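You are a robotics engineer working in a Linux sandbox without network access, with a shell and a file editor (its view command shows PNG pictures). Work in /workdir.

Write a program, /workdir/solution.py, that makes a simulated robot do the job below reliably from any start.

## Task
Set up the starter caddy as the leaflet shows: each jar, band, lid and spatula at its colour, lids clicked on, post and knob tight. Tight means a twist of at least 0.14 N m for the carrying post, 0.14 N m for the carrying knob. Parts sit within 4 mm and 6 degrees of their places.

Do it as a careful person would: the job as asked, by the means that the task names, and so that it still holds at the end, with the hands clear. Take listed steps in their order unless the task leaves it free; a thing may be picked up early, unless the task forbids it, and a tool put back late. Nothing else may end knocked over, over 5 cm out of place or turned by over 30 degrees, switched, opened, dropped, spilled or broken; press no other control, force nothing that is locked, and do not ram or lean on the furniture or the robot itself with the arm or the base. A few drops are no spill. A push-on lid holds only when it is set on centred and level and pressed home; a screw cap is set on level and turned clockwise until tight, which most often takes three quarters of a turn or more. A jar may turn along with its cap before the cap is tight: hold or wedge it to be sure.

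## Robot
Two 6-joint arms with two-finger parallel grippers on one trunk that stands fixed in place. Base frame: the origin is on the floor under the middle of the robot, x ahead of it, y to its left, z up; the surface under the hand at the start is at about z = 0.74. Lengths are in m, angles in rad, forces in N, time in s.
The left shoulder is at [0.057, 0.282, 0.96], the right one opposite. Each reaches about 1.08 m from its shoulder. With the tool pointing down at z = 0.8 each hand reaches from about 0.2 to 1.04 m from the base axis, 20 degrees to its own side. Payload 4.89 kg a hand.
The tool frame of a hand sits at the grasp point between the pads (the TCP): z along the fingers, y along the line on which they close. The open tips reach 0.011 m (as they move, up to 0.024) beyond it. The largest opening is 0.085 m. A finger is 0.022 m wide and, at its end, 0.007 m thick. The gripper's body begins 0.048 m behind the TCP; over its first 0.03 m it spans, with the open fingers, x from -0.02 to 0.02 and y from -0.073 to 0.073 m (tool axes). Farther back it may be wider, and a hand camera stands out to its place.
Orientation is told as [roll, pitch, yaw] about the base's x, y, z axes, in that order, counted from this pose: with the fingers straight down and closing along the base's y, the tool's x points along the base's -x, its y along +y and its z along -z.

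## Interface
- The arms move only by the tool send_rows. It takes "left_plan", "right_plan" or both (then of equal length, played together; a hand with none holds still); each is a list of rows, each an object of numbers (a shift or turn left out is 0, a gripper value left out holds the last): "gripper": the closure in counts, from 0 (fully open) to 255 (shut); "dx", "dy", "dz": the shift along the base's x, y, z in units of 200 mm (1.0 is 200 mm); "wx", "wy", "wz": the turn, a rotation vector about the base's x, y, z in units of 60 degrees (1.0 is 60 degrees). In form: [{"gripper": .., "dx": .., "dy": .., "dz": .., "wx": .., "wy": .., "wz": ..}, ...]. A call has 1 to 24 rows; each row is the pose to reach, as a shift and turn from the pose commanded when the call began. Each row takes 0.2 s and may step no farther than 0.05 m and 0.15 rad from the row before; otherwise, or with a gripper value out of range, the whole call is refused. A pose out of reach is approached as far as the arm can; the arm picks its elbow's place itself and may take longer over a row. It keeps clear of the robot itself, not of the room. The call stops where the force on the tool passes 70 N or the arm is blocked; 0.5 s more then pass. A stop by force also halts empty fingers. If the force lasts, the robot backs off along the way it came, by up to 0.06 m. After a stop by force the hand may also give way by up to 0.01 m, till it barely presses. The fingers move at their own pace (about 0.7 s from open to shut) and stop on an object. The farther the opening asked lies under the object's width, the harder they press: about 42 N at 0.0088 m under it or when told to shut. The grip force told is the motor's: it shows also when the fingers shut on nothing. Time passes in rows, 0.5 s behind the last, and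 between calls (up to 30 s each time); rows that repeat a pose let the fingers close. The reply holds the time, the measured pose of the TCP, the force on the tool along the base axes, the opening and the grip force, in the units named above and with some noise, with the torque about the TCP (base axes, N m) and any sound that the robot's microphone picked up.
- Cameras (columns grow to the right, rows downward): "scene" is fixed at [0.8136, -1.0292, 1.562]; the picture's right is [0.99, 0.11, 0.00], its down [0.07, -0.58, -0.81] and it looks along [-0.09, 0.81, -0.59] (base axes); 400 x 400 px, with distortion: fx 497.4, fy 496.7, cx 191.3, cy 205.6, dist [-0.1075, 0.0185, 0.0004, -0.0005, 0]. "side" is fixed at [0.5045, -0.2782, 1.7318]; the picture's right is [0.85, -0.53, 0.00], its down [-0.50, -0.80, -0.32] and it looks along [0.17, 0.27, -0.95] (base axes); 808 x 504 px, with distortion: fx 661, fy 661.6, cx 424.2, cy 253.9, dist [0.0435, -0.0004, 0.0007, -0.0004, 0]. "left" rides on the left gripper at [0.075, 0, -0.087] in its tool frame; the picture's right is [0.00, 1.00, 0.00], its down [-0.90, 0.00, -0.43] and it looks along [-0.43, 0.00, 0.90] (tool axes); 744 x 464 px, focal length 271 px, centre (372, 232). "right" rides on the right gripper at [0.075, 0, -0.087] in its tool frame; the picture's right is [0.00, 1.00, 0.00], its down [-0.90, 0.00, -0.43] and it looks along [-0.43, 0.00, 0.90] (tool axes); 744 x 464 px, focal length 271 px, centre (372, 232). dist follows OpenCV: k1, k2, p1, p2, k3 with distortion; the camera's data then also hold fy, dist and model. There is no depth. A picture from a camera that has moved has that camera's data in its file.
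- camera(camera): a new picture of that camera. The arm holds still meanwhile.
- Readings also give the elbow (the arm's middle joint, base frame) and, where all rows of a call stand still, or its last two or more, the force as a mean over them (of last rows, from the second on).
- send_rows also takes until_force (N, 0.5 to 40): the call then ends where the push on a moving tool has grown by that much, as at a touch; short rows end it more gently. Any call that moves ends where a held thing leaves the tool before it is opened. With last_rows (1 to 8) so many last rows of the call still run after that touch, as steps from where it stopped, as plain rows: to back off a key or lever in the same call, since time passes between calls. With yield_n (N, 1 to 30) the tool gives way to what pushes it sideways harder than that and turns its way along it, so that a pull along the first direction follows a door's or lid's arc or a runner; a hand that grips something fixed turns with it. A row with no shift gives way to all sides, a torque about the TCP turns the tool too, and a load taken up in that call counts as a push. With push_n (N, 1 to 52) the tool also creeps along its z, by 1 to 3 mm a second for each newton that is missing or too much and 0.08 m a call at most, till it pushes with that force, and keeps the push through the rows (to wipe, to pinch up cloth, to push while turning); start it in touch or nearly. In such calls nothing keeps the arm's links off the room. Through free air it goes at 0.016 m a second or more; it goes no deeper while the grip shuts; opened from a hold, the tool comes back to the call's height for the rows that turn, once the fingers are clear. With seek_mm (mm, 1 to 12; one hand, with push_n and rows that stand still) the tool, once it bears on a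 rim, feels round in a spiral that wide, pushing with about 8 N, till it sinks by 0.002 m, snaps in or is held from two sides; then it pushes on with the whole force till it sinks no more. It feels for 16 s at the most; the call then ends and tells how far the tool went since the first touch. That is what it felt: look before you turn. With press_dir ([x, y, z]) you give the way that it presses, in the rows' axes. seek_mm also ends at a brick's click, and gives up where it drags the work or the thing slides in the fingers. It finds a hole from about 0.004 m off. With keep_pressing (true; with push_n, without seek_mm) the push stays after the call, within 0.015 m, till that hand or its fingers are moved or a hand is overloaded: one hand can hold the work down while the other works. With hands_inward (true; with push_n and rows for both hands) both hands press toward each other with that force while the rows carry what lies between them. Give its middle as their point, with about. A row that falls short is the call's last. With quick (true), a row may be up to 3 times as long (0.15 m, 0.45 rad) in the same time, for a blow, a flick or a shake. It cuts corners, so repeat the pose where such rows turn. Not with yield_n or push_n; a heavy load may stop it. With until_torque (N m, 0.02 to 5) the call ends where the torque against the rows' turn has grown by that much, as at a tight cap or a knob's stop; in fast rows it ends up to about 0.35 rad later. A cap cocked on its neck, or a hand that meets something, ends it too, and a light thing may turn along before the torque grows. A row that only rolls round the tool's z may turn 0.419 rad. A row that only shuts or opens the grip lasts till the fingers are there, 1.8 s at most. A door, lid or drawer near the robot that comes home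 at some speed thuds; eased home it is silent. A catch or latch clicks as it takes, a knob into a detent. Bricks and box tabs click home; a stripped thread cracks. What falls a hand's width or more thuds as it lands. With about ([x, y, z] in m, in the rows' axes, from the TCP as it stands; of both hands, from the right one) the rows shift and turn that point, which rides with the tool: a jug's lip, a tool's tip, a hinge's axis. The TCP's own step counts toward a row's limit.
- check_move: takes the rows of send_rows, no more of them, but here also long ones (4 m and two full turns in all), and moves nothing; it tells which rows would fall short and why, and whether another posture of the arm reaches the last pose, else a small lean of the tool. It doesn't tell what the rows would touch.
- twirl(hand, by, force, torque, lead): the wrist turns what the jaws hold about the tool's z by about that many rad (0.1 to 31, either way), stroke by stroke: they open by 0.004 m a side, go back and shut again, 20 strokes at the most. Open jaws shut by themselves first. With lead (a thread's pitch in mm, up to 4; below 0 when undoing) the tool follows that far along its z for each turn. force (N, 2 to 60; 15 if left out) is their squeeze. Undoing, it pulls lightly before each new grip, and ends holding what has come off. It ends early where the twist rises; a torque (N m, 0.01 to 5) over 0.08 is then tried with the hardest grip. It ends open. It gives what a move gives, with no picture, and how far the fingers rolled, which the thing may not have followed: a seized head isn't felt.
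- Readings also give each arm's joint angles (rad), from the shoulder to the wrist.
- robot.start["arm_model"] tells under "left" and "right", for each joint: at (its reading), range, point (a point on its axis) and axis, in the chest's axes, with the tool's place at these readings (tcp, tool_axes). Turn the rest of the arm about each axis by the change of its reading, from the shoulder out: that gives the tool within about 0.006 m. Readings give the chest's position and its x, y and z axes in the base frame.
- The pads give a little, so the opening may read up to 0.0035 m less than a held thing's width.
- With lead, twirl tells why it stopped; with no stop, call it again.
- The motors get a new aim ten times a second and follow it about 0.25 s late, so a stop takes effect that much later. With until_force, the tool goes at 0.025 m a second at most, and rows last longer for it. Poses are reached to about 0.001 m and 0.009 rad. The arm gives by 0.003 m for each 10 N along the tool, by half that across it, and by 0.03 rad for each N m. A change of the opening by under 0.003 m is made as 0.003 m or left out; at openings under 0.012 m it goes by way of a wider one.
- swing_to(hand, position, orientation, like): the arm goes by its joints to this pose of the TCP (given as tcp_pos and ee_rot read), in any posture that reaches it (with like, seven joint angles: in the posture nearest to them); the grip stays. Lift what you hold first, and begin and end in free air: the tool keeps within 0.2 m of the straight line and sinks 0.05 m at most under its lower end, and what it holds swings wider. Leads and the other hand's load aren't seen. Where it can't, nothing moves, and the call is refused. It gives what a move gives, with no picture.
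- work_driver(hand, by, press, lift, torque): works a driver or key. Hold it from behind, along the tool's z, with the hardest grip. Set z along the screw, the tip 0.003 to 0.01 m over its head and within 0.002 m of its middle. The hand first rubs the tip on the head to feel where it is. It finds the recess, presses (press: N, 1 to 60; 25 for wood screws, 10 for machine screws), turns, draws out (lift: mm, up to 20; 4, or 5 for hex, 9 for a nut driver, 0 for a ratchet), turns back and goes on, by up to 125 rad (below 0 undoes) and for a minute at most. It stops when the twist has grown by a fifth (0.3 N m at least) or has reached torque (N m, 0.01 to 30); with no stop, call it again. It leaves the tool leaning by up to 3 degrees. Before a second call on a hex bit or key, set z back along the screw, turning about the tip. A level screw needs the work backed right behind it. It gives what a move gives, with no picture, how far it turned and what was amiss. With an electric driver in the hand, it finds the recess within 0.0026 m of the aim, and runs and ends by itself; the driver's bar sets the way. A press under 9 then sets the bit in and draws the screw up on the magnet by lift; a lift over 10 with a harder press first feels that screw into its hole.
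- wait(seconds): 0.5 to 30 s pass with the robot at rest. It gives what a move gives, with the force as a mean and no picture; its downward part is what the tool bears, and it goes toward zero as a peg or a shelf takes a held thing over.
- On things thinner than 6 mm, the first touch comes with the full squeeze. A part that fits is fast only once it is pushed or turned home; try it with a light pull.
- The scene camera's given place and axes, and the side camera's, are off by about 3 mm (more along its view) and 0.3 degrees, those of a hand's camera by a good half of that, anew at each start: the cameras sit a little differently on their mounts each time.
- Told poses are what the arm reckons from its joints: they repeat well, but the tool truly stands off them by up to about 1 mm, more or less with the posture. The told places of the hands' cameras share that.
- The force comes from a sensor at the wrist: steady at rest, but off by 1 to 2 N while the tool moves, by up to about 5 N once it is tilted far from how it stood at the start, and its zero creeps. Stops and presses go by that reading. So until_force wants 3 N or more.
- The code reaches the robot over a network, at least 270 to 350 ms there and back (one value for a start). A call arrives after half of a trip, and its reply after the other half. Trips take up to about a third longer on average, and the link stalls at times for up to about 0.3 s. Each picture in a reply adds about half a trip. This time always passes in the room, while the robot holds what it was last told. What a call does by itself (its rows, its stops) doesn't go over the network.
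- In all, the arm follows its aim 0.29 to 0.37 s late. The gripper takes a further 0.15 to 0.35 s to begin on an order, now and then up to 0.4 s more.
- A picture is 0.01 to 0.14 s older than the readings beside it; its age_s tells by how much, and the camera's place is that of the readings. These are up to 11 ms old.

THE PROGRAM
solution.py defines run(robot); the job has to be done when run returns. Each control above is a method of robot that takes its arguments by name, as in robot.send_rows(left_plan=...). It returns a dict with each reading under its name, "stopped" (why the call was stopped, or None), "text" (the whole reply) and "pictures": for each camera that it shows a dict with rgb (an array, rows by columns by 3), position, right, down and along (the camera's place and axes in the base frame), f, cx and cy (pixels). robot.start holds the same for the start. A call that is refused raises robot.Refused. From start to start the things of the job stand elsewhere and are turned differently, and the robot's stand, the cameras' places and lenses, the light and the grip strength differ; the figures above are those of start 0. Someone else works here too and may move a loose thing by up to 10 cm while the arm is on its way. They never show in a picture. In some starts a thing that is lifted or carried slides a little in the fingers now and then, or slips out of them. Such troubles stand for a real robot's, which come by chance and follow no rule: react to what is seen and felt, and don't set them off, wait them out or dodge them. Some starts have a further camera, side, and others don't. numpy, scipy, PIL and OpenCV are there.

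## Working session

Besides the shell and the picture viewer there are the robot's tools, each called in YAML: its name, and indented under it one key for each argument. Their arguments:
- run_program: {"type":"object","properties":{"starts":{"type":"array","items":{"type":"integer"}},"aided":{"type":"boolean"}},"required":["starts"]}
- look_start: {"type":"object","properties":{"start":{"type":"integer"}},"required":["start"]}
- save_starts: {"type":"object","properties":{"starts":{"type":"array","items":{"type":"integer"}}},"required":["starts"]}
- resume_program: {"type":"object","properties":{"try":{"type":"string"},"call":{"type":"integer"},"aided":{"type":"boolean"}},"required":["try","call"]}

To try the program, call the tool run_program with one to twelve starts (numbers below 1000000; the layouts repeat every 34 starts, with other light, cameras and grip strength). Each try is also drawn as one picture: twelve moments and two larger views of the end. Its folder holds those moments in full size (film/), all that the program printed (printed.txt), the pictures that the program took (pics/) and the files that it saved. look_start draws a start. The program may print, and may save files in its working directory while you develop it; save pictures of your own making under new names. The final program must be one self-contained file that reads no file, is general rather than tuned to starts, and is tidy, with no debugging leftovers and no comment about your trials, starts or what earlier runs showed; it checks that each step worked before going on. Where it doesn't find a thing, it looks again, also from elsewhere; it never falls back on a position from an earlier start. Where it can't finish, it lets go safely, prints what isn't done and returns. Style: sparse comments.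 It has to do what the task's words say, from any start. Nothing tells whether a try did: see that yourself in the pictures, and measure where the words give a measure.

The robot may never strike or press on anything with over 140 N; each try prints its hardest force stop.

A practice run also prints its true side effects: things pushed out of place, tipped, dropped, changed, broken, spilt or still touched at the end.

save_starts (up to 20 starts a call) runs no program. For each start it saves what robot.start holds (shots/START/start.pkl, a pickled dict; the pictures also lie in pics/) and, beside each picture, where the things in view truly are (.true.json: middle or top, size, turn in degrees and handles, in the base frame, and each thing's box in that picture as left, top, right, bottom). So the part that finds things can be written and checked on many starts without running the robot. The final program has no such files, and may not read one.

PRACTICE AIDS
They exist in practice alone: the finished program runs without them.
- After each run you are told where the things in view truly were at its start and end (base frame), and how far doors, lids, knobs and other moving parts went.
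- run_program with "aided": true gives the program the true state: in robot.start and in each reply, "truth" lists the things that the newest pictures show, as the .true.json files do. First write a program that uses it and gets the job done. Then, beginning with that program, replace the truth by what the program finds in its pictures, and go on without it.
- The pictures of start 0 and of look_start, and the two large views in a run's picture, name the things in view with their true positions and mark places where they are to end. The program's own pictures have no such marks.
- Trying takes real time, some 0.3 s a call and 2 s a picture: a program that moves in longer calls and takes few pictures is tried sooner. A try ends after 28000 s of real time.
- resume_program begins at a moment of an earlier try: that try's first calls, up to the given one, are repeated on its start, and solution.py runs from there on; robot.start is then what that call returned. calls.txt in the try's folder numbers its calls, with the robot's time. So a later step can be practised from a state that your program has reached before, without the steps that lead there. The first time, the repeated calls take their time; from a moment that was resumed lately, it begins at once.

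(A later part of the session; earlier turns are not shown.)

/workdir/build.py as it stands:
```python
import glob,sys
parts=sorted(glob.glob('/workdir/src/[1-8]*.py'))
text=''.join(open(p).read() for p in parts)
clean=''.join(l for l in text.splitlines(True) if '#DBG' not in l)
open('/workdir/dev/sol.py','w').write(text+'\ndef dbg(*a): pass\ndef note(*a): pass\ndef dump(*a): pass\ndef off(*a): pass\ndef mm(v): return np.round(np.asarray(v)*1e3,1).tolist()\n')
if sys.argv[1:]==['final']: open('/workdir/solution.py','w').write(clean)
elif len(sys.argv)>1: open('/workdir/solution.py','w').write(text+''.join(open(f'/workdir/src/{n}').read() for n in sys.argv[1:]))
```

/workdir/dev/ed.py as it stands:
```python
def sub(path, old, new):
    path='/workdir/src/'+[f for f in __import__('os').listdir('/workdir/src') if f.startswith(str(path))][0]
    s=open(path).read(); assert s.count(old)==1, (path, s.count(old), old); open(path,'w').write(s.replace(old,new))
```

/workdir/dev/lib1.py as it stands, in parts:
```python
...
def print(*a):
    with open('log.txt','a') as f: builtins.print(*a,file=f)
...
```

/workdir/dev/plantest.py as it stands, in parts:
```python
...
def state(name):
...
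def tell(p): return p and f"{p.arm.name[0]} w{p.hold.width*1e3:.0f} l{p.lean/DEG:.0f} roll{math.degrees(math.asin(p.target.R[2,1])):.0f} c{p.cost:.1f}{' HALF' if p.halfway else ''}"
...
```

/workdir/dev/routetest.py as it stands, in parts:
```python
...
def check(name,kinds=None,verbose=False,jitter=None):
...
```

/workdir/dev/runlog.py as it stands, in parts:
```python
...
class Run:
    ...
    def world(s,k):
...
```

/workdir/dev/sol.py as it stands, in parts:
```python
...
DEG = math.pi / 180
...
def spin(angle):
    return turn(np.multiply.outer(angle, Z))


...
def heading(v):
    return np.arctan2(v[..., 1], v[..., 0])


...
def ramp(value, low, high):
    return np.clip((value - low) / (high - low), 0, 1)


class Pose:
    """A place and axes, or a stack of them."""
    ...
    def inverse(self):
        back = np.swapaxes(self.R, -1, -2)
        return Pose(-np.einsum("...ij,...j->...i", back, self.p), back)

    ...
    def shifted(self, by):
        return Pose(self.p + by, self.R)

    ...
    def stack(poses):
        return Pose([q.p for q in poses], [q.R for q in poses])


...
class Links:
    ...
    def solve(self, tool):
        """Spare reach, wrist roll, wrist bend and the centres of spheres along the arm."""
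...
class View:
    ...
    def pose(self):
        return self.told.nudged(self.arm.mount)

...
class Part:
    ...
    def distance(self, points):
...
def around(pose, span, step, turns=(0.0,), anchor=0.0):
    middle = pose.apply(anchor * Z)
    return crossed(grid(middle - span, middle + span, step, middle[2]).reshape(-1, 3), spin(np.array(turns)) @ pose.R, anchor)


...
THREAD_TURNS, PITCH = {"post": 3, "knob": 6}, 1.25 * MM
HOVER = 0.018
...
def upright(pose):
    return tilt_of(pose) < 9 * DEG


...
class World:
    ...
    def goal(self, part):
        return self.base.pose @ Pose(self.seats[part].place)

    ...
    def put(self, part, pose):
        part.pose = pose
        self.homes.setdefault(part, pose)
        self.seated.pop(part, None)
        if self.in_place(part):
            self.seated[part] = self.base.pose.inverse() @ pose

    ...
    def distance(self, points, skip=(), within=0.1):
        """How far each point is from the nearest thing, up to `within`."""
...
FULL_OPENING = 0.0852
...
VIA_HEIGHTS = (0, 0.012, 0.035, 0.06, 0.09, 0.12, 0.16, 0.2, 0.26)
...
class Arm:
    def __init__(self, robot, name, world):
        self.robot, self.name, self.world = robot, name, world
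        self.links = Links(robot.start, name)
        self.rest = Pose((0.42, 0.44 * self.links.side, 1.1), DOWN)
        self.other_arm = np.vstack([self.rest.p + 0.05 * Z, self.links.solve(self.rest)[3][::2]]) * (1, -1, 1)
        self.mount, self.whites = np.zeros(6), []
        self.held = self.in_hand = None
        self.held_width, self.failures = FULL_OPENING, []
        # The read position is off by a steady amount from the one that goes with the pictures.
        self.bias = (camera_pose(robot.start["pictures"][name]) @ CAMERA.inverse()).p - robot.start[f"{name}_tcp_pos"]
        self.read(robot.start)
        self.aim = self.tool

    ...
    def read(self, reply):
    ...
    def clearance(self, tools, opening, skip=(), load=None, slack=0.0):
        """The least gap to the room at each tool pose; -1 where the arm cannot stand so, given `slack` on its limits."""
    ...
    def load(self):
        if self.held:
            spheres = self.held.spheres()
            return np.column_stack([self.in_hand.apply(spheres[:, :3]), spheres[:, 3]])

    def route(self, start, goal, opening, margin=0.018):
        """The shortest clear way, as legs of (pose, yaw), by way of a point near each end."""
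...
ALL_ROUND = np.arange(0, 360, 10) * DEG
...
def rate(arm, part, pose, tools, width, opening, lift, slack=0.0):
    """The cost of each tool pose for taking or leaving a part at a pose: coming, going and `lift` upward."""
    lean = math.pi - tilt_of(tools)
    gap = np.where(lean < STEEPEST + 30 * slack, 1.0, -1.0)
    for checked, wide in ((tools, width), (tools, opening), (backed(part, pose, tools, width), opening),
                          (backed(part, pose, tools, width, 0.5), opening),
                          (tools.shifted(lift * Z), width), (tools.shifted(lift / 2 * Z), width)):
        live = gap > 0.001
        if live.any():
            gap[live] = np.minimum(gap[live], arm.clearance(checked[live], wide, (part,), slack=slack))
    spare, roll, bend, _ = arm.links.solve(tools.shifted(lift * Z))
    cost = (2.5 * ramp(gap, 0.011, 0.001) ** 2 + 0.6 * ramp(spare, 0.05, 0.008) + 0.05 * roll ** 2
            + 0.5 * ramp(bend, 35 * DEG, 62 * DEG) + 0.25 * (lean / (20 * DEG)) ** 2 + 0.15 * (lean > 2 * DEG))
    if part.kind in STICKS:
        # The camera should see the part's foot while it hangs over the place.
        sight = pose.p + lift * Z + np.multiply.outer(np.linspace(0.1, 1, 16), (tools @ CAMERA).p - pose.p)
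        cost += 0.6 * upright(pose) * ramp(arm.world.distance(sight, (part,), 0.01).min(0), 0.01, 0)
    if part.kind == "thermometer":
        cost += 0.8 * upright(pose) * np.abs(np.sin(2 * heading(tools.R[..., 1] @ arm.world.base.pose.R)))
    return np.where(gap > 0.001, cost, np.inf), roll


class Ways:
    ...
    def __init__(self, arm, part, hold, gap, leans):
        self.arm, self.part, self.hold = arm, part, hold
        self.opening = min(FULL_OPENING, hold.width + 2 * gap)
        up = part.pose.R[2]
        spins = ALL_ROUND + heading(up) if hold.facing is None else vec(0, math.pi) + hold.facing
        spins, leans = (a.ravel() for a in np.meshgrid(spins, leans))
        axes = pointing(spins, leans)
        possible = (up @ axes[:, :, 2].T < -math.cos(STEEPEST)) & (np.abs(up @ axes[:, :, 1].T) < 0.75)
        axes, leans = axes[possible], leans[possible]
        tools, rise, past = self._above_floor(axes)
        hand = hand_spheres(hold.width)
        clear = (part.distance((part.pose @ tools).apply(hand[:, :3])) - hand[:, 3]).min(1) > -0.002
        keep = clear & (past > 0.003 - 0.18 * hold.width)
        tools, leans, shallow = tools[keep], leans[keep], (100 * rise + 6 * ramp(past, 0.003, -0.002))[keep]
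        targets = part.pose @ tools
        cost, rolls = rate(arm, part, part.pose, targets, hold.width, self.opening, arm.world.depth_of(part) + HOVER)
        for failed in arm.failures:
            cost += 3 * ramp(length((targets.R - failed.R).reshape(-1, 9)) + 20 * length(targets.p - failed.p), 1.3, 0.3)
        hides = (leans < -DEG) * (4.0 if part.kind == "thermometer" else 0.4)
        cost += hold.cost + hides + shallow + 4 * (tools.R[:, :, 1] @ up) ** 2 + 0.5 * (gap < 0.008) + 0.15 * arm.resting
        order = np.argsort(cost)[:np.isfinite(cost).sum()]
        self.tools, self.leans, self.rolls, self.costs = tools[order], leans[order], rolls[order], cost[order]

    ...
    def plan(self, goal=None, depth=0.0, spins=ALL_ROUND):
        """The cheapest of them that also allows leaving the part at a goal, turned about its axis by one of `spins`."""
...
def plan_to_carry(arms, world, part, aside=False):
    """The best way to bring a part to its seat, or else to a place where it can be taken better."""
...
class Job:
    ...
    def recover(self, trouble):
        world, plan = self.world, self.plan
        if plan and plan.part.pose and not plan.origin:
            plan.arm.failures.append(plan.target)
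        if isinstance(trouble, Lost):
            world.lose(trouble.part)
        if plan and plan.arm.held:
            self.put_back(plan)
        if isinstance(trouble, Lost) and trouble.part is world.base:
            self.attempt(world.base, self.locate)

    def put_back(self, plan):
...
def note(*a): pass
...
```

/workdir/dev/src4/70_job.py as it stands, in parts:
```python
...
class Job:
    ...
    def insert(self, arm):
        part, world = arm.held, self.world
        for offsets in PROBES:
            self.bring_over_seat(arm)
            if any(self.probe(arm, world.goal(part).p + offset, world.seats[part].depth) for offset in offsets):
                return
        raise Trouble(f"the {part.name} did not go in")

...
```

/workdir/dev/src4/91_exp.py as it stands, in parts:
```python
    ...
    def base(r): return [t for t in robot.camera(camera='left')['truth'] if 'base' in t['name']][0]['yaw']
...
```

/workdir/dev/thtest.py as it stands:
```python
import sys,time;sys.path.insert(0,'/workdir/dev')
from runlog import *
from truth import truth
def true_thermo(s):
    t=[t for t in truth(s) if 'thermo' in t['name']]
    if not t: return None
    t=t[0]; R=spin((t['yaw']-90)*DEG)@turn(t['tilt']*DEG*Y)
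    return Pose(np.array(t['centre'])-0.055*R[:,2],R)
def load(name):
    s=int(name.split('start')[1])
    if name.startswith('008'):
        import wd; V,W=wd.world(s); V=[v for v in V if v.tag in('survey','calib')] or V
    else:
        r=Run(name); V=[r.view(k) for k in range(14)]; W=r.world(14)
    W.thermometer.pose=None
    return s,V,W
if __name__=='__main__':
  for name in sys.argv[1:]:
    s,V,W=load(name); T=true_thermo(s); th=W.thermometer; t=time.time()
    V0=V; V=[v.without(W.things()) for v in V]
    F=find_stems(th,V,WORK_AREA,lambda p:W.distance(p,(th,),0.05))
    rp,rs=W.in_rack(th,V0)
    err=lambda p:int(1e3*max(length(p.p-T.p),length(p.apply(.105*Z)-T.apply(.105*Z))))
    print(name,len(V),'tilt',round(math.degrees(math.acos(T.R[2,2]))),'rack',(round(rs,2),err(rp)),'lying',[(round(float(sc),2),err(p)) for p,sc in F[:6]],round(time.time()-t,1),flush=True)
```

```bash
cd /workdir; cat dev/plantest.py; cat /tmp/runs34.txt; ls runs | tail -15; cat runs/029_start210/printed.txt; wc -l runs/029_*/calls.txt; grep -n "class Links" -A48 src/10_base.py
```

```text
import sys,time;sys.path.insert(0,'/workdir/dev')
from thtest import *
class FakeRobot:
    start=pickle.load(open('/workdir/shots/0/start.pkl','rb'))
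def state(name):
    s=int(name.split('start')[1]); W=World()
    D=pickle.load(open(f'/tmp/w/{s}.pkl' if name.startswith('008') else f'/workdir/runs/{name}/world.pkl','rb'))
    for p in [W.base,W.rack]+W.parts:
        if p.name in D['parts']: p.pose=Pose(*D['parts'][p.name])
    for q in D['scenery']: W.scenery.append(make_leaflet()); W.scenery[-1].pose=Pose(*q)
    if 'boxes' in D:
        for p,R,so in D['boxes']: W.scenery.append(Part('box',None,so,[])); W.scenery[-1].pose=Pose(p,R)
    else: W.fence_off(load(name)[1])
    T=true_thermo(s); W.thermometer.pose=T
    for p in W.parts: W.put(p,p.pose)
    FakeRobot.start.setdefault('text',''); FakeRobot.start.setdefault('stopped',None)
    return W,[Arm(FakeRobot,n,W) for n in ('left','right')]
def tell(p): return p and f"{p.arm.name[0]} w{p.hold.width*1e3:.0f} l{p.lean/DEG:.0f} roll{math.degrees(math.asin(p.target.R[2,1])):.0f} c{p.cost:.1f}{' HALF' if p.halfway else ''}"
if __name__=='__main__':
  for name in sys.argv[2:]:
    W,arms=state(name); out=[]; t=time.time()
    for part in W.parts:
        if sys.argv[1]=='all' or part is W.thermometer:
            for _ in range(3):
                p=plan_to_carry(arms,W,part); out.append(f"{part.name.split()[-1][:3]}:{tell(p)}")
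                if not p or not p.halfway: break
                W.put(part,p.goal)
        W.put(part,W.goal(part).shifted(-THREAD_TURNS.get(part.kind,0)*PITCH*Z))
    print(name,round(time.time()-t,1),' | '.join(out),flush=True)
013_start68 015_start35 012_start2 019_start71 019_start72 019_start39 012_start6 022_start110 022_start111 022_start112 022_start113 012_start12 022_start115 013_start48 022_start117 022_start118 019_start52 022_start121 013_start54 022_start123 013_start56 022_start125 013_start58 022_start127 019_start60 013_start61 019_start96 022_start132 013_start65 013_start66 019_start67 008_start7 008_start17 008_start29
028_start168
028_start169
028_start173
029_start175
029_start204
029_start205
029_start206
029_start208
029_start210
029_start211
029_start214
029_start218
029_start221
029_start222
029_start233
Not done: the pen (no clear way for the right arm).
   665 runs/029_start175/calls.txt
   596 runs/029_start204/calls.txt
   606 runs/029_start205/calls.txt
   618 runs/029_start206/calls.txt
   769 runs/029_start208/calls.txt
  1253 runs/029_start210/calls.txt
   607 runs/029_start211/calls.txt
   688 runs/029_start214/calls.txt
   597 runs/029_start218/calls.txt
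   634 runs/029_start221/calls.txt
   610 runs/029_start222/calls.txt
   603 runs/029_start233/calls.txt
  8246 total
172:class Links:
173-    """Closed-form kinematics of one arm, with the elbow up."""
174-    UPPER, FORE, OFFSET, WRIST, HAND = 0.425, 0.392, 0.134, 0.1, 0.242
175-    RADII = vec(0.062, 0.06, 0.062, 0.06, 0.06, 0.05, 0.05, 0.05, 0.055)
176-
177-    def __init__(self, start, name):
178-        self.side = 1 if name == "left" else -1
179-        self.shoulder = np.array(start["chest position"]) + start["arm_model"][name]["point"][0]
180-
181-    def solve(self, tool):
182-        """Spare reach, wrist roll, wrist bend and the centres of spheres along the arm."""
183-        along = tool.R[..., 2]
184-        centre = tool.p - self.HAND * along
185-        offset = centre - self.shoulder
186-        pan = heading(offset) + self.side * np.arcsin(np.minimum(1, self.OFFSET / length(offset[..., :2])))
187-        across = spin(pan)[..., 1]
188-        along = np.broadcast_to(along, across.shape)
189-        axis = unit(np.cross(along, across))
190-        roll = np.arctan2(dot(np.cross(axis, -tool.R[..., 0]), along), dot(axis, -tool.R[..., 0]))
191-        knuckle = centre - self.WRIST * axis
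192-        wrist = knuckle + self.side * self.OFFSET * across
193-        line = wrist - self.shoulder
194-        span = length(line)
195-        foot = np.minimum((span ** 2 + self.UPPER ** 2 - self.FORE ** 2) / (2 * span), self.UPPER)
196-        elbow = (self.shoulder + unit(line) * foot[..., None]
197-                 + np.cross(unit(line), across) * np.sqrt(self.UPPER ** 2 - foot ** 2)[..., None])
198-        spheres = [centre, centre - 0.04 * axis, knuckle, (knuckle + wrist) / 2, wrist]
199-        spheres += [wrist + (elbow - wrist) * share for share in (0.15, 0.3, 0.45, 0.65)]
200-        bend = np.maximum(np.abs(np.arcsin(dot(along, across))), -np.arcsin(axis[..., 2]))
201-        return self.UPPER + self.FORE - span, roll, bend, np.stack(spheres, -2)
```

```bash
cd /workdir; cat > /tmp/dig.py <<'E'
import sys;sys.path.insert(0,'/workdir/dev')
from routetest import *
check.stop=True
print(check('012_start6',['spatula','pen'],True))
W,a,part,over,p=check.last
print('base',W.base.pose.p,heading(W.base.pose.R[:,0])/DEG,'over',over.p,'aim',a.aim.p, 'knob',W.knob.pose.p)
for q in W.parts: print(q.name,np.round(q.pose.p,3))
for up in VIA_HEIGHTS:
    o=over.shifted(up*Z); s=a.links.solve(o)
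    print(up,np.round(s[0],4),np.round(s[1],2),np.round(s[2],2),np.round(a.clearance(Pose.stack([o]),a.opening,(part,),a.load()),4))
spins=ALL_ROUND+ heading(p.goal.R.T @ part.pose.R[:, 0])
poses=p.goal@Pose(np.zeros(3),spin(spins)); tools=poses@a.in_hand.inverse()
cost,roll=rate(a,part,poses,tools,p.hold.width,p.hold.width+.01,p.depth+HOVER,0.004)
for k in np.argsort(cost):
    if np.isfinite(cost[k]):
        o=tools[k].shifted((p.depth+HOVER)*Z); t=time.time()
        r=a.route(a.aim,o,a.opening) or a.route(a.aim,o,a.opening,0.008)
        print(k,round(cost[k],2),round(roll[k],2),np.round(a.links.solve(o)[0],3),np.round(a.links.solve(o.shifted(.06*Z))[0],3),bool(r),round(time.time()-t,1))
E
python /tmp/dig.py; awk '{print}' runs/029_start208/calls.txt | cut -c1-140 | sed -n '1,5p;560,769p' | awk 'NR%4==0' | head -70
```

```text
['blue spatula r w21 l0 roll0 c0.7 r1 True r2 True spare [0.156 0.148] roll [0.06 0.27] bend [-0. -0.] gap [0.0166 0.018 ] yaw 2', 'green spatula r w21 l0 roll0 c0.7 r1 True r2 True spare [0.272 0.042] roll [0.07 0.51] bend [-0. -0.] gap [0.018 0.018] yaw 2', 'yellow spatula r w6 l0 roll0 c0.7 r1 True r2 True spare [0.076 0.073] roll [-1.52 -1.33] bend [-0. -0.] gap [0.018 0.018] yaw 92', 'red spatula r w21 l15 roll0 c2.0 r1 True r2 True spare [0.264 0.032] roll [0.07 0.48] bend [0.02 0.12] gap [0.018 0.018] yaw 2', 'pen r w14 l0 roll0 c0.5 r1 True r2 False spare [0.237 0.014] roll [ 0.07 -0.12] bend [-0. -0.] gap [0.018 0.018] yaw 29']
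base [0.76126455 0.03678021 0.74      ] -87.62063110957695 over [0.8232111 0.0393542 0.9071114] aim [ 0.69854018 -0.24867899  0.9111114 ] knob [0.76126455 0.03678021 0.8933    ]
post [0.761 0.037 0.768]
knob [0.761 0.037 0.893]
blue jar [ 0.721 -0.015  0.75 ]
green jar [0.717 0.085 0.75 ]
yellow jar [ 0.805 -0.011  0.75 ]
red jar [0.801 0.088 0.75 ]
blue band [ 0.721 -0.015  0.79 ]
green band [0.717 0.085 0.79 ]
yellow band [ 0.805 -0.011  0.79 ]
red band [0.801 0.088 0.79 ]
blue lid [ 0.721 -0.015  0.816]
green lid [0.717 0.085 0.816]
yellow lid [ 0.805 -0.011  0.816]
red lid [0.801 0.088 0.816]
blue spatula [ 0.724 -0.068  0.746]
green spatula [0.715 0.138 0.746]
yellow spatula [ 0.808 -0.064  0.746]
red spatula [0.799 0.141 0.746]
pen [ 0.699 -0.249  0.79 ]
thermometer [ 0.828 -0.247  0.746]
0 0.0139 -0.12 -0.0 [0.018]
0.012 0.011 -0.12 -0.0 [0.0184]
0.035 0.0049 -0.12 -0.0 [-1.]
0.06 -0.0023 -0.12 -0.0 [-1.]
0.09 -0.0119 -0.12 -0.0 [-1.]
0.12 -0.0225 -0.12 -0.0 [-1.]
0.16 -0.038 -0.12 -0.0 [-1.]
0.2 -0.0551 -0.12 -0.0 [-1.]
0.26 -0.0835 -0.12 -0.0 [-1.]
3 0.52 -0.12 0.014 -0.002 False 4.4
4 0.52 -0.3 0.014 -0.002 False 4.4
33 0.56 0.93 0.014 -0.002 False 4.5
32 0.59 1.1 0.014 -0.002 False 3.7
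34 0.61 0.75 0.014 -0.002 False 4.6
5 0.71 -0.47 0.014 -0.002 False 4.2
14 0.73 -2.04 0.014 -0.002 False 4.2
15 0.76 -2.22 0.014 -0.002 False 5.2
16 0.8 -2.39 0.014 -0.002 False 5.3
17 0.85 -2.56 0.014 -0.002 False 5.4
2 0.86 0.05 0.014 -0.002 False 5.1
18 0.89 -2.74 0.014 -0.002 False 5.2
22 0.92 2.85 0.014 -0.002 False 4.9
19 0.94 -2.91 0.014 -0.002 False 3.0
35 1.03 0.58 0.014 -0.002 False 5.1
23 1.06 2.67 0.014 -0.002 False 4.2
1 1.12 0.23 0.014 -0.002 False 5.1
0 1.12 0.4 0.014 -0.002 False 5.0
31 1.58 1.27 0.014 -0.002 False 4.1
13 1.67 -1.87 0.014 -0.002 False 4.2
6 2.57 -0.65 0.014 -0.002 False 4.2
24 2.86 2.5 0.014 -0.002 False 4.1
4 9.7 s send_rows
562 1374.8 s send_rows
566 1384.5 s send_rows
570 1390.6 s send_rows
574 1402.3 s send_rows
578 1410.2 s send_rows
582 1415.1 s send_rows
586 1424.0 s send_rows
590 1432.3 s send_rows
594 1437.0 s send_rows
598 1448.7 s send_rows
602 1476.6 s send_rows
606 1482.2 s send_rows
610 1489.2 s send_rows
614 1495.7 s send_rows
618 1504.1 s send_rows
622 1512.8 s send_rows
626 1522.6 s send_rows
630 1531.2 s camera
634 1543.2 s camera
638 1576.9 s camera
642 1585.1 s send_rows
646 1592.0 s send_rows
650 1600.4 s camera
654 1607.2 s send_rows
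658 1619.1 s send_rows
662 1626.7 s send_rows
666 1638.3 s send_rows
670 1668.5 s send_rows
674 1677.9 s send_rows
678 1686.8 s camera
682 1696.4 s send_rows
686 1708.7 s send_rows
690 1745.4 s send_rows
694 1749.8 s send_rows
698 1757.3 s send_rows
702 1763.2 s send_rows
706 1772.4 s send_rows
710 1777.3 s send_rows
714 1783.6 s send_rows
718 1791.1 s camera
722 1800.8 s camera
726 1811.8 s camera
730 1828.9 s camera
734 1836.2 s send_rows
738 1841.6 s send_rows
742 1847.9 s send_rows
746 1858.6 s camera
750 1864.4 s send_rows
754 1874.7 s send_rows
758 1880.3 s send_rows
762 1888.6 s camera
766 1897.8 s camera
```

```bash
cd /workdir; cat > /tmp/e.py <<'E'
import sys;sys.path.insert(0,'/workdir/dev')
from ed import sub
sub(60,'''        cost += 0.6 * upright(pose) * ramp(arm.world.distance(sight, (part,), 0.01).min(0), 0.01, 0)
''','''        cost += 0.6 * upright(pose) * ramp(arm.world.distance(sight, (part,), 0.01).min(0), 0.01, 0)
        # The arm needs reach to spare for lifting it over what stands around.
        cost += 1.2 * upright(pose) * ramp(arm.links.solve(tools.shifted((lift + 0.06) * Z))[0], 0.014, 0.004)
''')
sub(60,'''        hides = (leans < -DEG)''','''        cost += sum(2.0 * (np.abs(leans - plan.lean) < DEG) for plan in arm.awkward if (plan.part, plan.hold) == (part, hold))
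        hides = (leans < -DEG)''')
sub(50,'''        self.held_width, self.failures = FULL_OPENING, []''','''        self.held_width, self.failures, self.awkward = FULL_OPENING, [], []''')
sub(70,'''        if plan and plan.arm.held:
            self.put_back(plan)
        if isinstance(trouble, Lost) and''','''        if plan and plan.arm.held:
            plan.arm.awkward += [] if isinstance(trouble, Lost) else [plan]
            self.put_back(plan)
        if isinstance(trouble, Lost) and''')
E
cp -r src /tmp/src_v1; python /tmp/e.py; python build.py; python dev/routetest.py spatula,pen,thermometer 012_start6; ls runs/029_start208 runs/029_start208/film
```

```text
012_start6 ['blue spatula r w21 l0 roll0 c0.7 r1 True r2 True spare [0.156 0.148] roll [0.06 0.27] bend [-0. -0.] gap [0.0166 0.018 ] yaw 2', 'green spatula r w21 l0 roll0 c0.7 r1 True r2 True spare [0.272 0.042] roll [0.07 0.51] bend [-0. -0.] gap [0.018 0.018] yaw 2', 'yellow spatula r w6 l0 roll0 c0.7 r1 True r2 True spare [0.076 0.073] roll [-1.52 -1.33] bend [-0. -0.] gap [0.018 0.018] yaw 92', 'red spatula r w21 l15 roll0 c2.0 r1 True r2 True spare [0.264 0.032] roll [0.07 0.48] bend [0.02 0.12] gap [0.018 0.018] yaw 2', 'pen r w14 l7 roll0 c0.8 r1 True r2 True spare [0.271 0.049] roll [ 0.07 -0.13] bend [0.01 0.02] gap [0.018  0.0146] yaw 29', 'thermometer r w36 l0 roll0 c0.3 r1 True r2 True spare [0.134 0.115] roll [0.05 0.45] bend [ 0. -0.] gap [0.0181 0.0224] yaw 0'] 4
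runs/029_start208:
calls.txt
film
film.png
pics
printed.txt
solution.py

runs/029_start208/film:
00_0s.png
01_44s.png
02_92s.png
03_155s.png
04_217s.png
05_438s.png
06_599s.png
07_823s.png
08_1131s.png
09_1474s.png
10_1668s.png
11_1909s.png
```

```bash
cd /workdir; cat > /tmp/rt.py <<'E'
import sys;sys.path.insert(0,'/workdir/dev')
from routetest import *
names=open('/tmp/runs34.txt').read().split()[int(sys.argv[1])::2]
for jit in eval(sys.argv[2]):
  for name in names:
    t=time.time()
    out=check(name,None,True,jit)
    bad=[o for o in out if 'False' in o or 'NOPLAN' in o]
    print(name,jit,'BAD' if bad else 'ok',bad,'|',' '.join(' '.join(o.split(' r1')[0].split()[-5 if 'HALF' not in o else -6:]).replace('roll0 ','')+';' for o in out if o.split()[0] in('pen','thermometer') or o.split()[1]=='spatula'),round(time.time()-t),flush=True)
E
export OMP_NUM_THREADS=1 OPENBLAS_NUM_THREADS=1
python /tmp/rt.py 0 '[None]' > /tmp/rt0.txt 2>&1 & python /tmp/rt.py 1 '[None]' > /tmp/rt1.txt 2>&1; wait; cat /tmp/rt0.txt /tmp/rt1.txt
```

```text
013_start68 None ok [] | r w21 l0 c0.8; r w21 l0 c0.6; r w21 l15 c1.1; r w21 l0 c0.8; r w14 l0 c0.0; r w36 l30 roll-20 c6.6; 27
012_start2 None ok [] | r w21 l0 c0.8; r w21 l0 c0.6; r w6 l7 c1.1; r w21 l0 c0.9; r w14 l0 c0.0; r w36 l0 c0.2; 17
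019_start72 None ok [] | r w21 l7 roll-0 c1.4; r w21 l0 c0.6; r w21 l22 c1.7; r w21 l0 c0.8; r w14 l0 c0.0; r w5 l52 roll-10 c6.7; 31
012_start6 None ok [] | r w21 l0 c0.7; r w21 l0 c0.7; r w6 l0 c0.7; r w21 l15 c2.0; r w14 l7 c0.8; r w36 l0 c0.3; 13
022_start111 None ok [] | r w21 l0 c1.1; r w21 l0 c0.6; r w21 l22 c2.1; r w21 l0 c0.8; r w14 l0 c0.0; r w36 l7 roll-1 c0.7; 14
022_start113 None ok [] | r w21 l0 c0.7; r w21 l0 c0.8; r w6 l0 c0.2; l w6 l15 c2.0; l w14 l7 roll-0 c0.8; l w36 l41 roll-20 c4.5; 13
022_start115 None ok [] | r w21 l7 c1.5; r w21 l0 c0.6; r w21 l22 c2.3; r w21 l0 c0.8; r w14 l0 c0.0; r w36 l15 c0.7; 14
022_start117 None ok [] | r w21 l0 c0.8; r w21 l0 c0.6; r w6 l0 c0.3; r w21 l0 c0.8; r w14 l0 c0.0; r w36 l45 roll20 c5.1; 16
019_start52 None ok [] | r w21 l0 c0.8; r w21 l0 c0.6; r w6 l0 c0.2; r w21 l0 c0.8; r w14 l0 c0.0; r w5 l109 roll10 c10.0 HALF; r w36 l45 roll-0 c2.5; 21
013_start54 None ok [] | r w21 l0 c0.7; r w21 l0 c0.6; r w21 l15 c1.9; r w21 l0 c0.8; r w14 l0 c0.0; r w36 l7 c0.5; 15
013_start56 None ok [] | r w21 l0 c1.1; r w21 l0 c0.7; r w6 l0 c0.7; r w21 l0 c1.0; r w14 l0 c0.1; l w36 l45 roll-0 c4.3; 17
013_start58 None ok [] | r w21 l0 c0.7; r w21 l0 c0.6; r w21 l15 c1.1; r w21 l0 c0.8; r w14 l0 c0.0; r w36 l45 roll-0 c2.7; 17
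019_start60 None ok [] | r w21 l7 c1.5; r w21 l0 c0.6; r w21 l22 c1.7; r w21 l0 c0.8; r w14 l0 c0.0; r w36 l45 roll-0 c2.7; 15
019_start96 None ok [] | r w21 l0 c0.8; r w21 l0 c0.6; r w6 l0 c0.2; r w21 l0 c0.9; r w14 l0 c0.0; r w36 l79 roll10 c6.2 HALF; r w36 l52 roll-10 c3.1; 33
013_start65 None ok [] | r w21 l0 c0.8; r w21 l0 c0.6; r w21 l15 c1.3; r w21 l0 c0.8; r w14 l0 c0.0; r w36 l52 roll10 c4.0; 16
019_start67 None ok [] | r w21 l0 c0.6; r w21 l0 c0.6; r w6 l0 c0.7; r w21 l0 c0.8; r w14 l0 c0.0; r w36 l75 roll-20 c6.8 HALF; r w36 l45 roll-0 c2.5; 29
008_start17 None ok [] | l w6 l22 c3.0; r w21 l0 c0.9; l w6 l30 c2.1; r w21 l7 c1.9; r w14 l0 c0.1; l w36 l82 roll-0 c5.6 HALF; l w36 l38 roll-0 c3.2; 34
015_start35 None ok [] | r w21 l15 c1.9; r w21 l0 c0.6; r w21 l30 c2.1; r w21 l0 c1.4; r w14 l7 roll-0 c0.8; r w36 l41 roll-0 c2.8; 15
019_start71 None ok [] | r w21 l0 c0.8; r w21 l0 c0.6; r w21 l15 c1.2; r w21 l0 c0.8; r w14 l0 c0.0; r w5 l116 roll-0 c9.4 HALF; l w36 l34 roll-0 c2.7; 20
019_start39 None ok [] | r w21 l0 c0.8; r w21 l0 c0.6; r w21 l15 c1.1; r w21 l0 c0.8; r w14 l0 c0.0; r w5 l52 roll-20 c6.6; 20
022_start110 None ok [] | r w21 l0 c1.0; r w21 l0 c0.8; r w6 l15 c1.0; r w21 l0 c1.0; r w14 l0 c0.0; r w5 l98 roll30 c11.6 HALF; l w36 l41 roll-0 c2.6; 23
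022_start112 None ok [] | r w21 l0 c1.2; r w21 l0 c0.7; r w21 l22 c2.2; r w21 l0 c1.0; r w14 l0 c0.0; r w36 l7 roll-1 c0.8; 14
012_start12 None ok [] | r w21 l0 c1.0; l w21 l15 c1.5; r w6 l0 c0.5; r w6 l7 c1.9; r w14 l0 c0.1; r w36 l0 roll-1 c0.5; 14
013_start48 None ok [] | r w21 l7 c1.6; r w21 l0 c0.6; r w21 l30 c2.0; r w21 l7 c1.5; r w14 l7 roll-0 c0.9; r w36 l52 roll-0 c2.9; 16
022_start118 None ok [] | r w21 l7 c1.6; r w21 l0 c0.5; r w21 l30 c2.0; r w21 l0 c0.9; r w14 l0 c0.0; r w36 l45 roll20 c5.3; 14
022_start121 None ok [] | r w21 l0 c0.8; r w21 l0 c0.6; r w6 l0 c0.3; r w21 l0 c0.8; r w14 l0 c0.0; r w36 l112 roll10 c7.2 HALF; r w36 l45 roll-10 c2.8; 27
022_start123 None ok [] | r w21 l0 c0.9; r w21 l0 c0.6; r w21 l15 c2.0; r w21 l0 c0.8; r w14 l0 c0.0; r w36 l7 c0.5; 14
022_start125 None ok [] | r w21 l0 c0.8; r w21 l0 c0.6; r w6 l7 c1.2; r w21 l0 c0.8; r w14 l0 c0.0; r w36 l0 c0.3; 15
022_start127 None ok [] | r w21 l0 c1.0; r w21 l0 c0.8; r w6 l15 c1.0; r w21 l0 c1.0; r w14 l0 c0.1; r w36 l109 roll20 c8.2 HALF; l w36 l41 roll-0 c2.6; 21
013_start61 None ok [] | r w21 l0 c0.7; r w21 l0 c0.6; r w21 l15 c1.1; r w21 l0 c0.8; r w14 l0 c0.0; l w36 l52 roll-10 c4.0; 15
022_start132 None ok [] | r w21 l0 c0.8; r w21 l0 c0.6; r w6 l0 c0.4; r w21 l0 c0.8; r w14 l0 c0.0; r w36 l0 roll-1 c0.3; 16
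013_start66 None ok [] | r w21 l0 c0.7; r w21 l7 c0.9; r w6 l0 c0.2; r w21 l22 c2.2; r w14 l7 c1.0; l w36 l49 roll10 c4.1; 13
008_start7 None ok [] | r w21 l0 c1.5; r w21 l0 c0.7; l w6 l15 c1.3; r w21 l0 c1.2; r w14 l0 c0.1; r w36 l38 roll-0 c3.2; 16
008_start29 None ok [] | r w6 l7 c2.7; r w21 l0 c0.7; r w6 l15 c1.3; r w21 l0 c1.0; r w14 l0 c0.1; r w36 l0 roll-1 c0.5; 13
```

View /workdir/runs/029_start208/film.png

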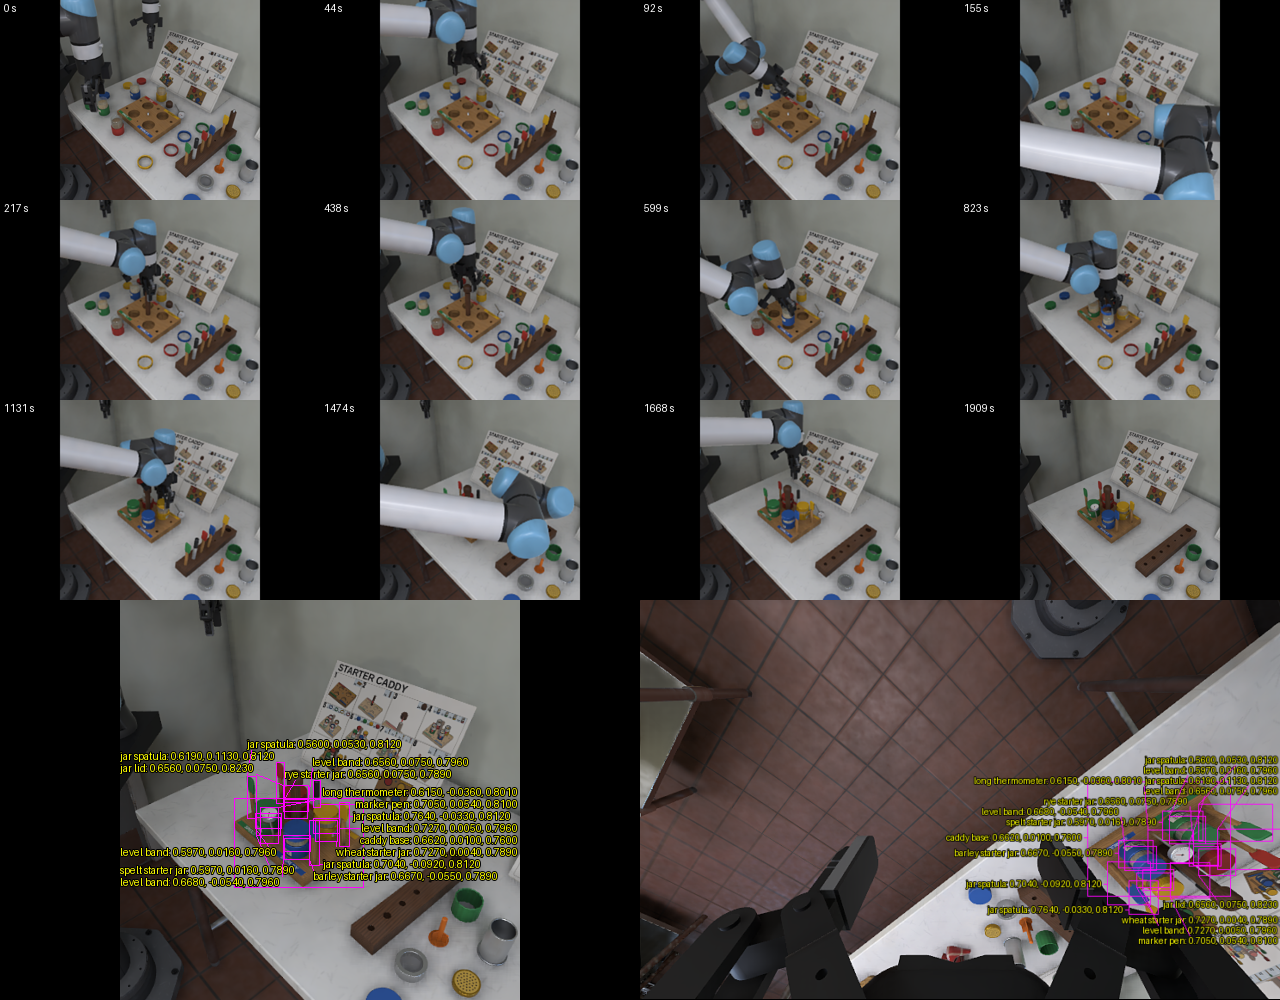

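```bash
cd /workdir; cat > /tmp/t2.py <<'E'
import sys;sys.path.insert(0,'/workdir/dev')
from routetest import *
import routetest
W,arms=state('012_start6')
for q in W.parts:
    if q.kind not in('pen','thermometer'): W.put(q,W.goal(q).shifted(-THREAD_TURNS.get(q.kind,0)*PITCH*Z))
pen=[q for q in W.parts if q.kind=='pen'][0]
for k in range(4):
    p=plan_to_carry(arms,W,pen); print(tell(p)); p.arm.awkward.append(p)
E
export OMP_NUM_THREADS=1 OPENBLAS_NUM_THREADS=1
python /tmp/t2.py
cat > /tmp/rt2.py <<'E'
import sys;sys.path.insert(0,'/workdir/dev')
from routetest import *
names=open('/tmp/runs34.txt').read().split()[int(sys.argv[1])::2]
for jit in (1,2):
  for name in names:
    out=check(name,['spatula','pen'],False,jit)
    if out: print(name,jit,out,flush=True)
E
python /tmp/rt2.py 0 > /tmp/rt0.txt 2>&1 & python /tmp/rt2.py 1 > /tmp/rt1.txt 2>&1; wait; cat /tmp/rt0.txt /tmp/rt1.txt
```

```text
r w14 l7 roll0 c0.8
l w14 l15 roll0 c1.0
l w14 l22 roll0 c1.3
l w14 l-15 roll0 c1.7
```

```bash
cd /workdir; python build.py final; diff /tmp/final_v1.py solution.py; python -c "import ast;ast.parse(open('solution.py').read())"; grep -c "dbg\|DBG\|note(" solution.py; awk 'length>130' solution.py | wc -l; cp solution.py /tmp/final_v2.py
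```

```text
1315c1315
<         self.held_width, self.failures = FULL_OPENING, []
---
>         self.held_width, self.failures, self.awkward = FULL_OPENING, [], []
1540a1541,1542
>         # The arm needs reach to spare for lifting it over what stands around.
>         cost += 1.2 * upright(pose) * ramp(arm.links.solve(tools.shifted((lift + 0.06) * Z))[0], 0.014, 0.004)
1566a1569
>         cost += sum(2.0 * (np.abs(leans - plan.lean) < DEG) for plan in arm.awkward if (plan.part, plan.hold) == (part, hold))
2061a2065
>             plan.arm.awkward += [] if isinstance(trouble, Lost) else [plan]
0
0
```

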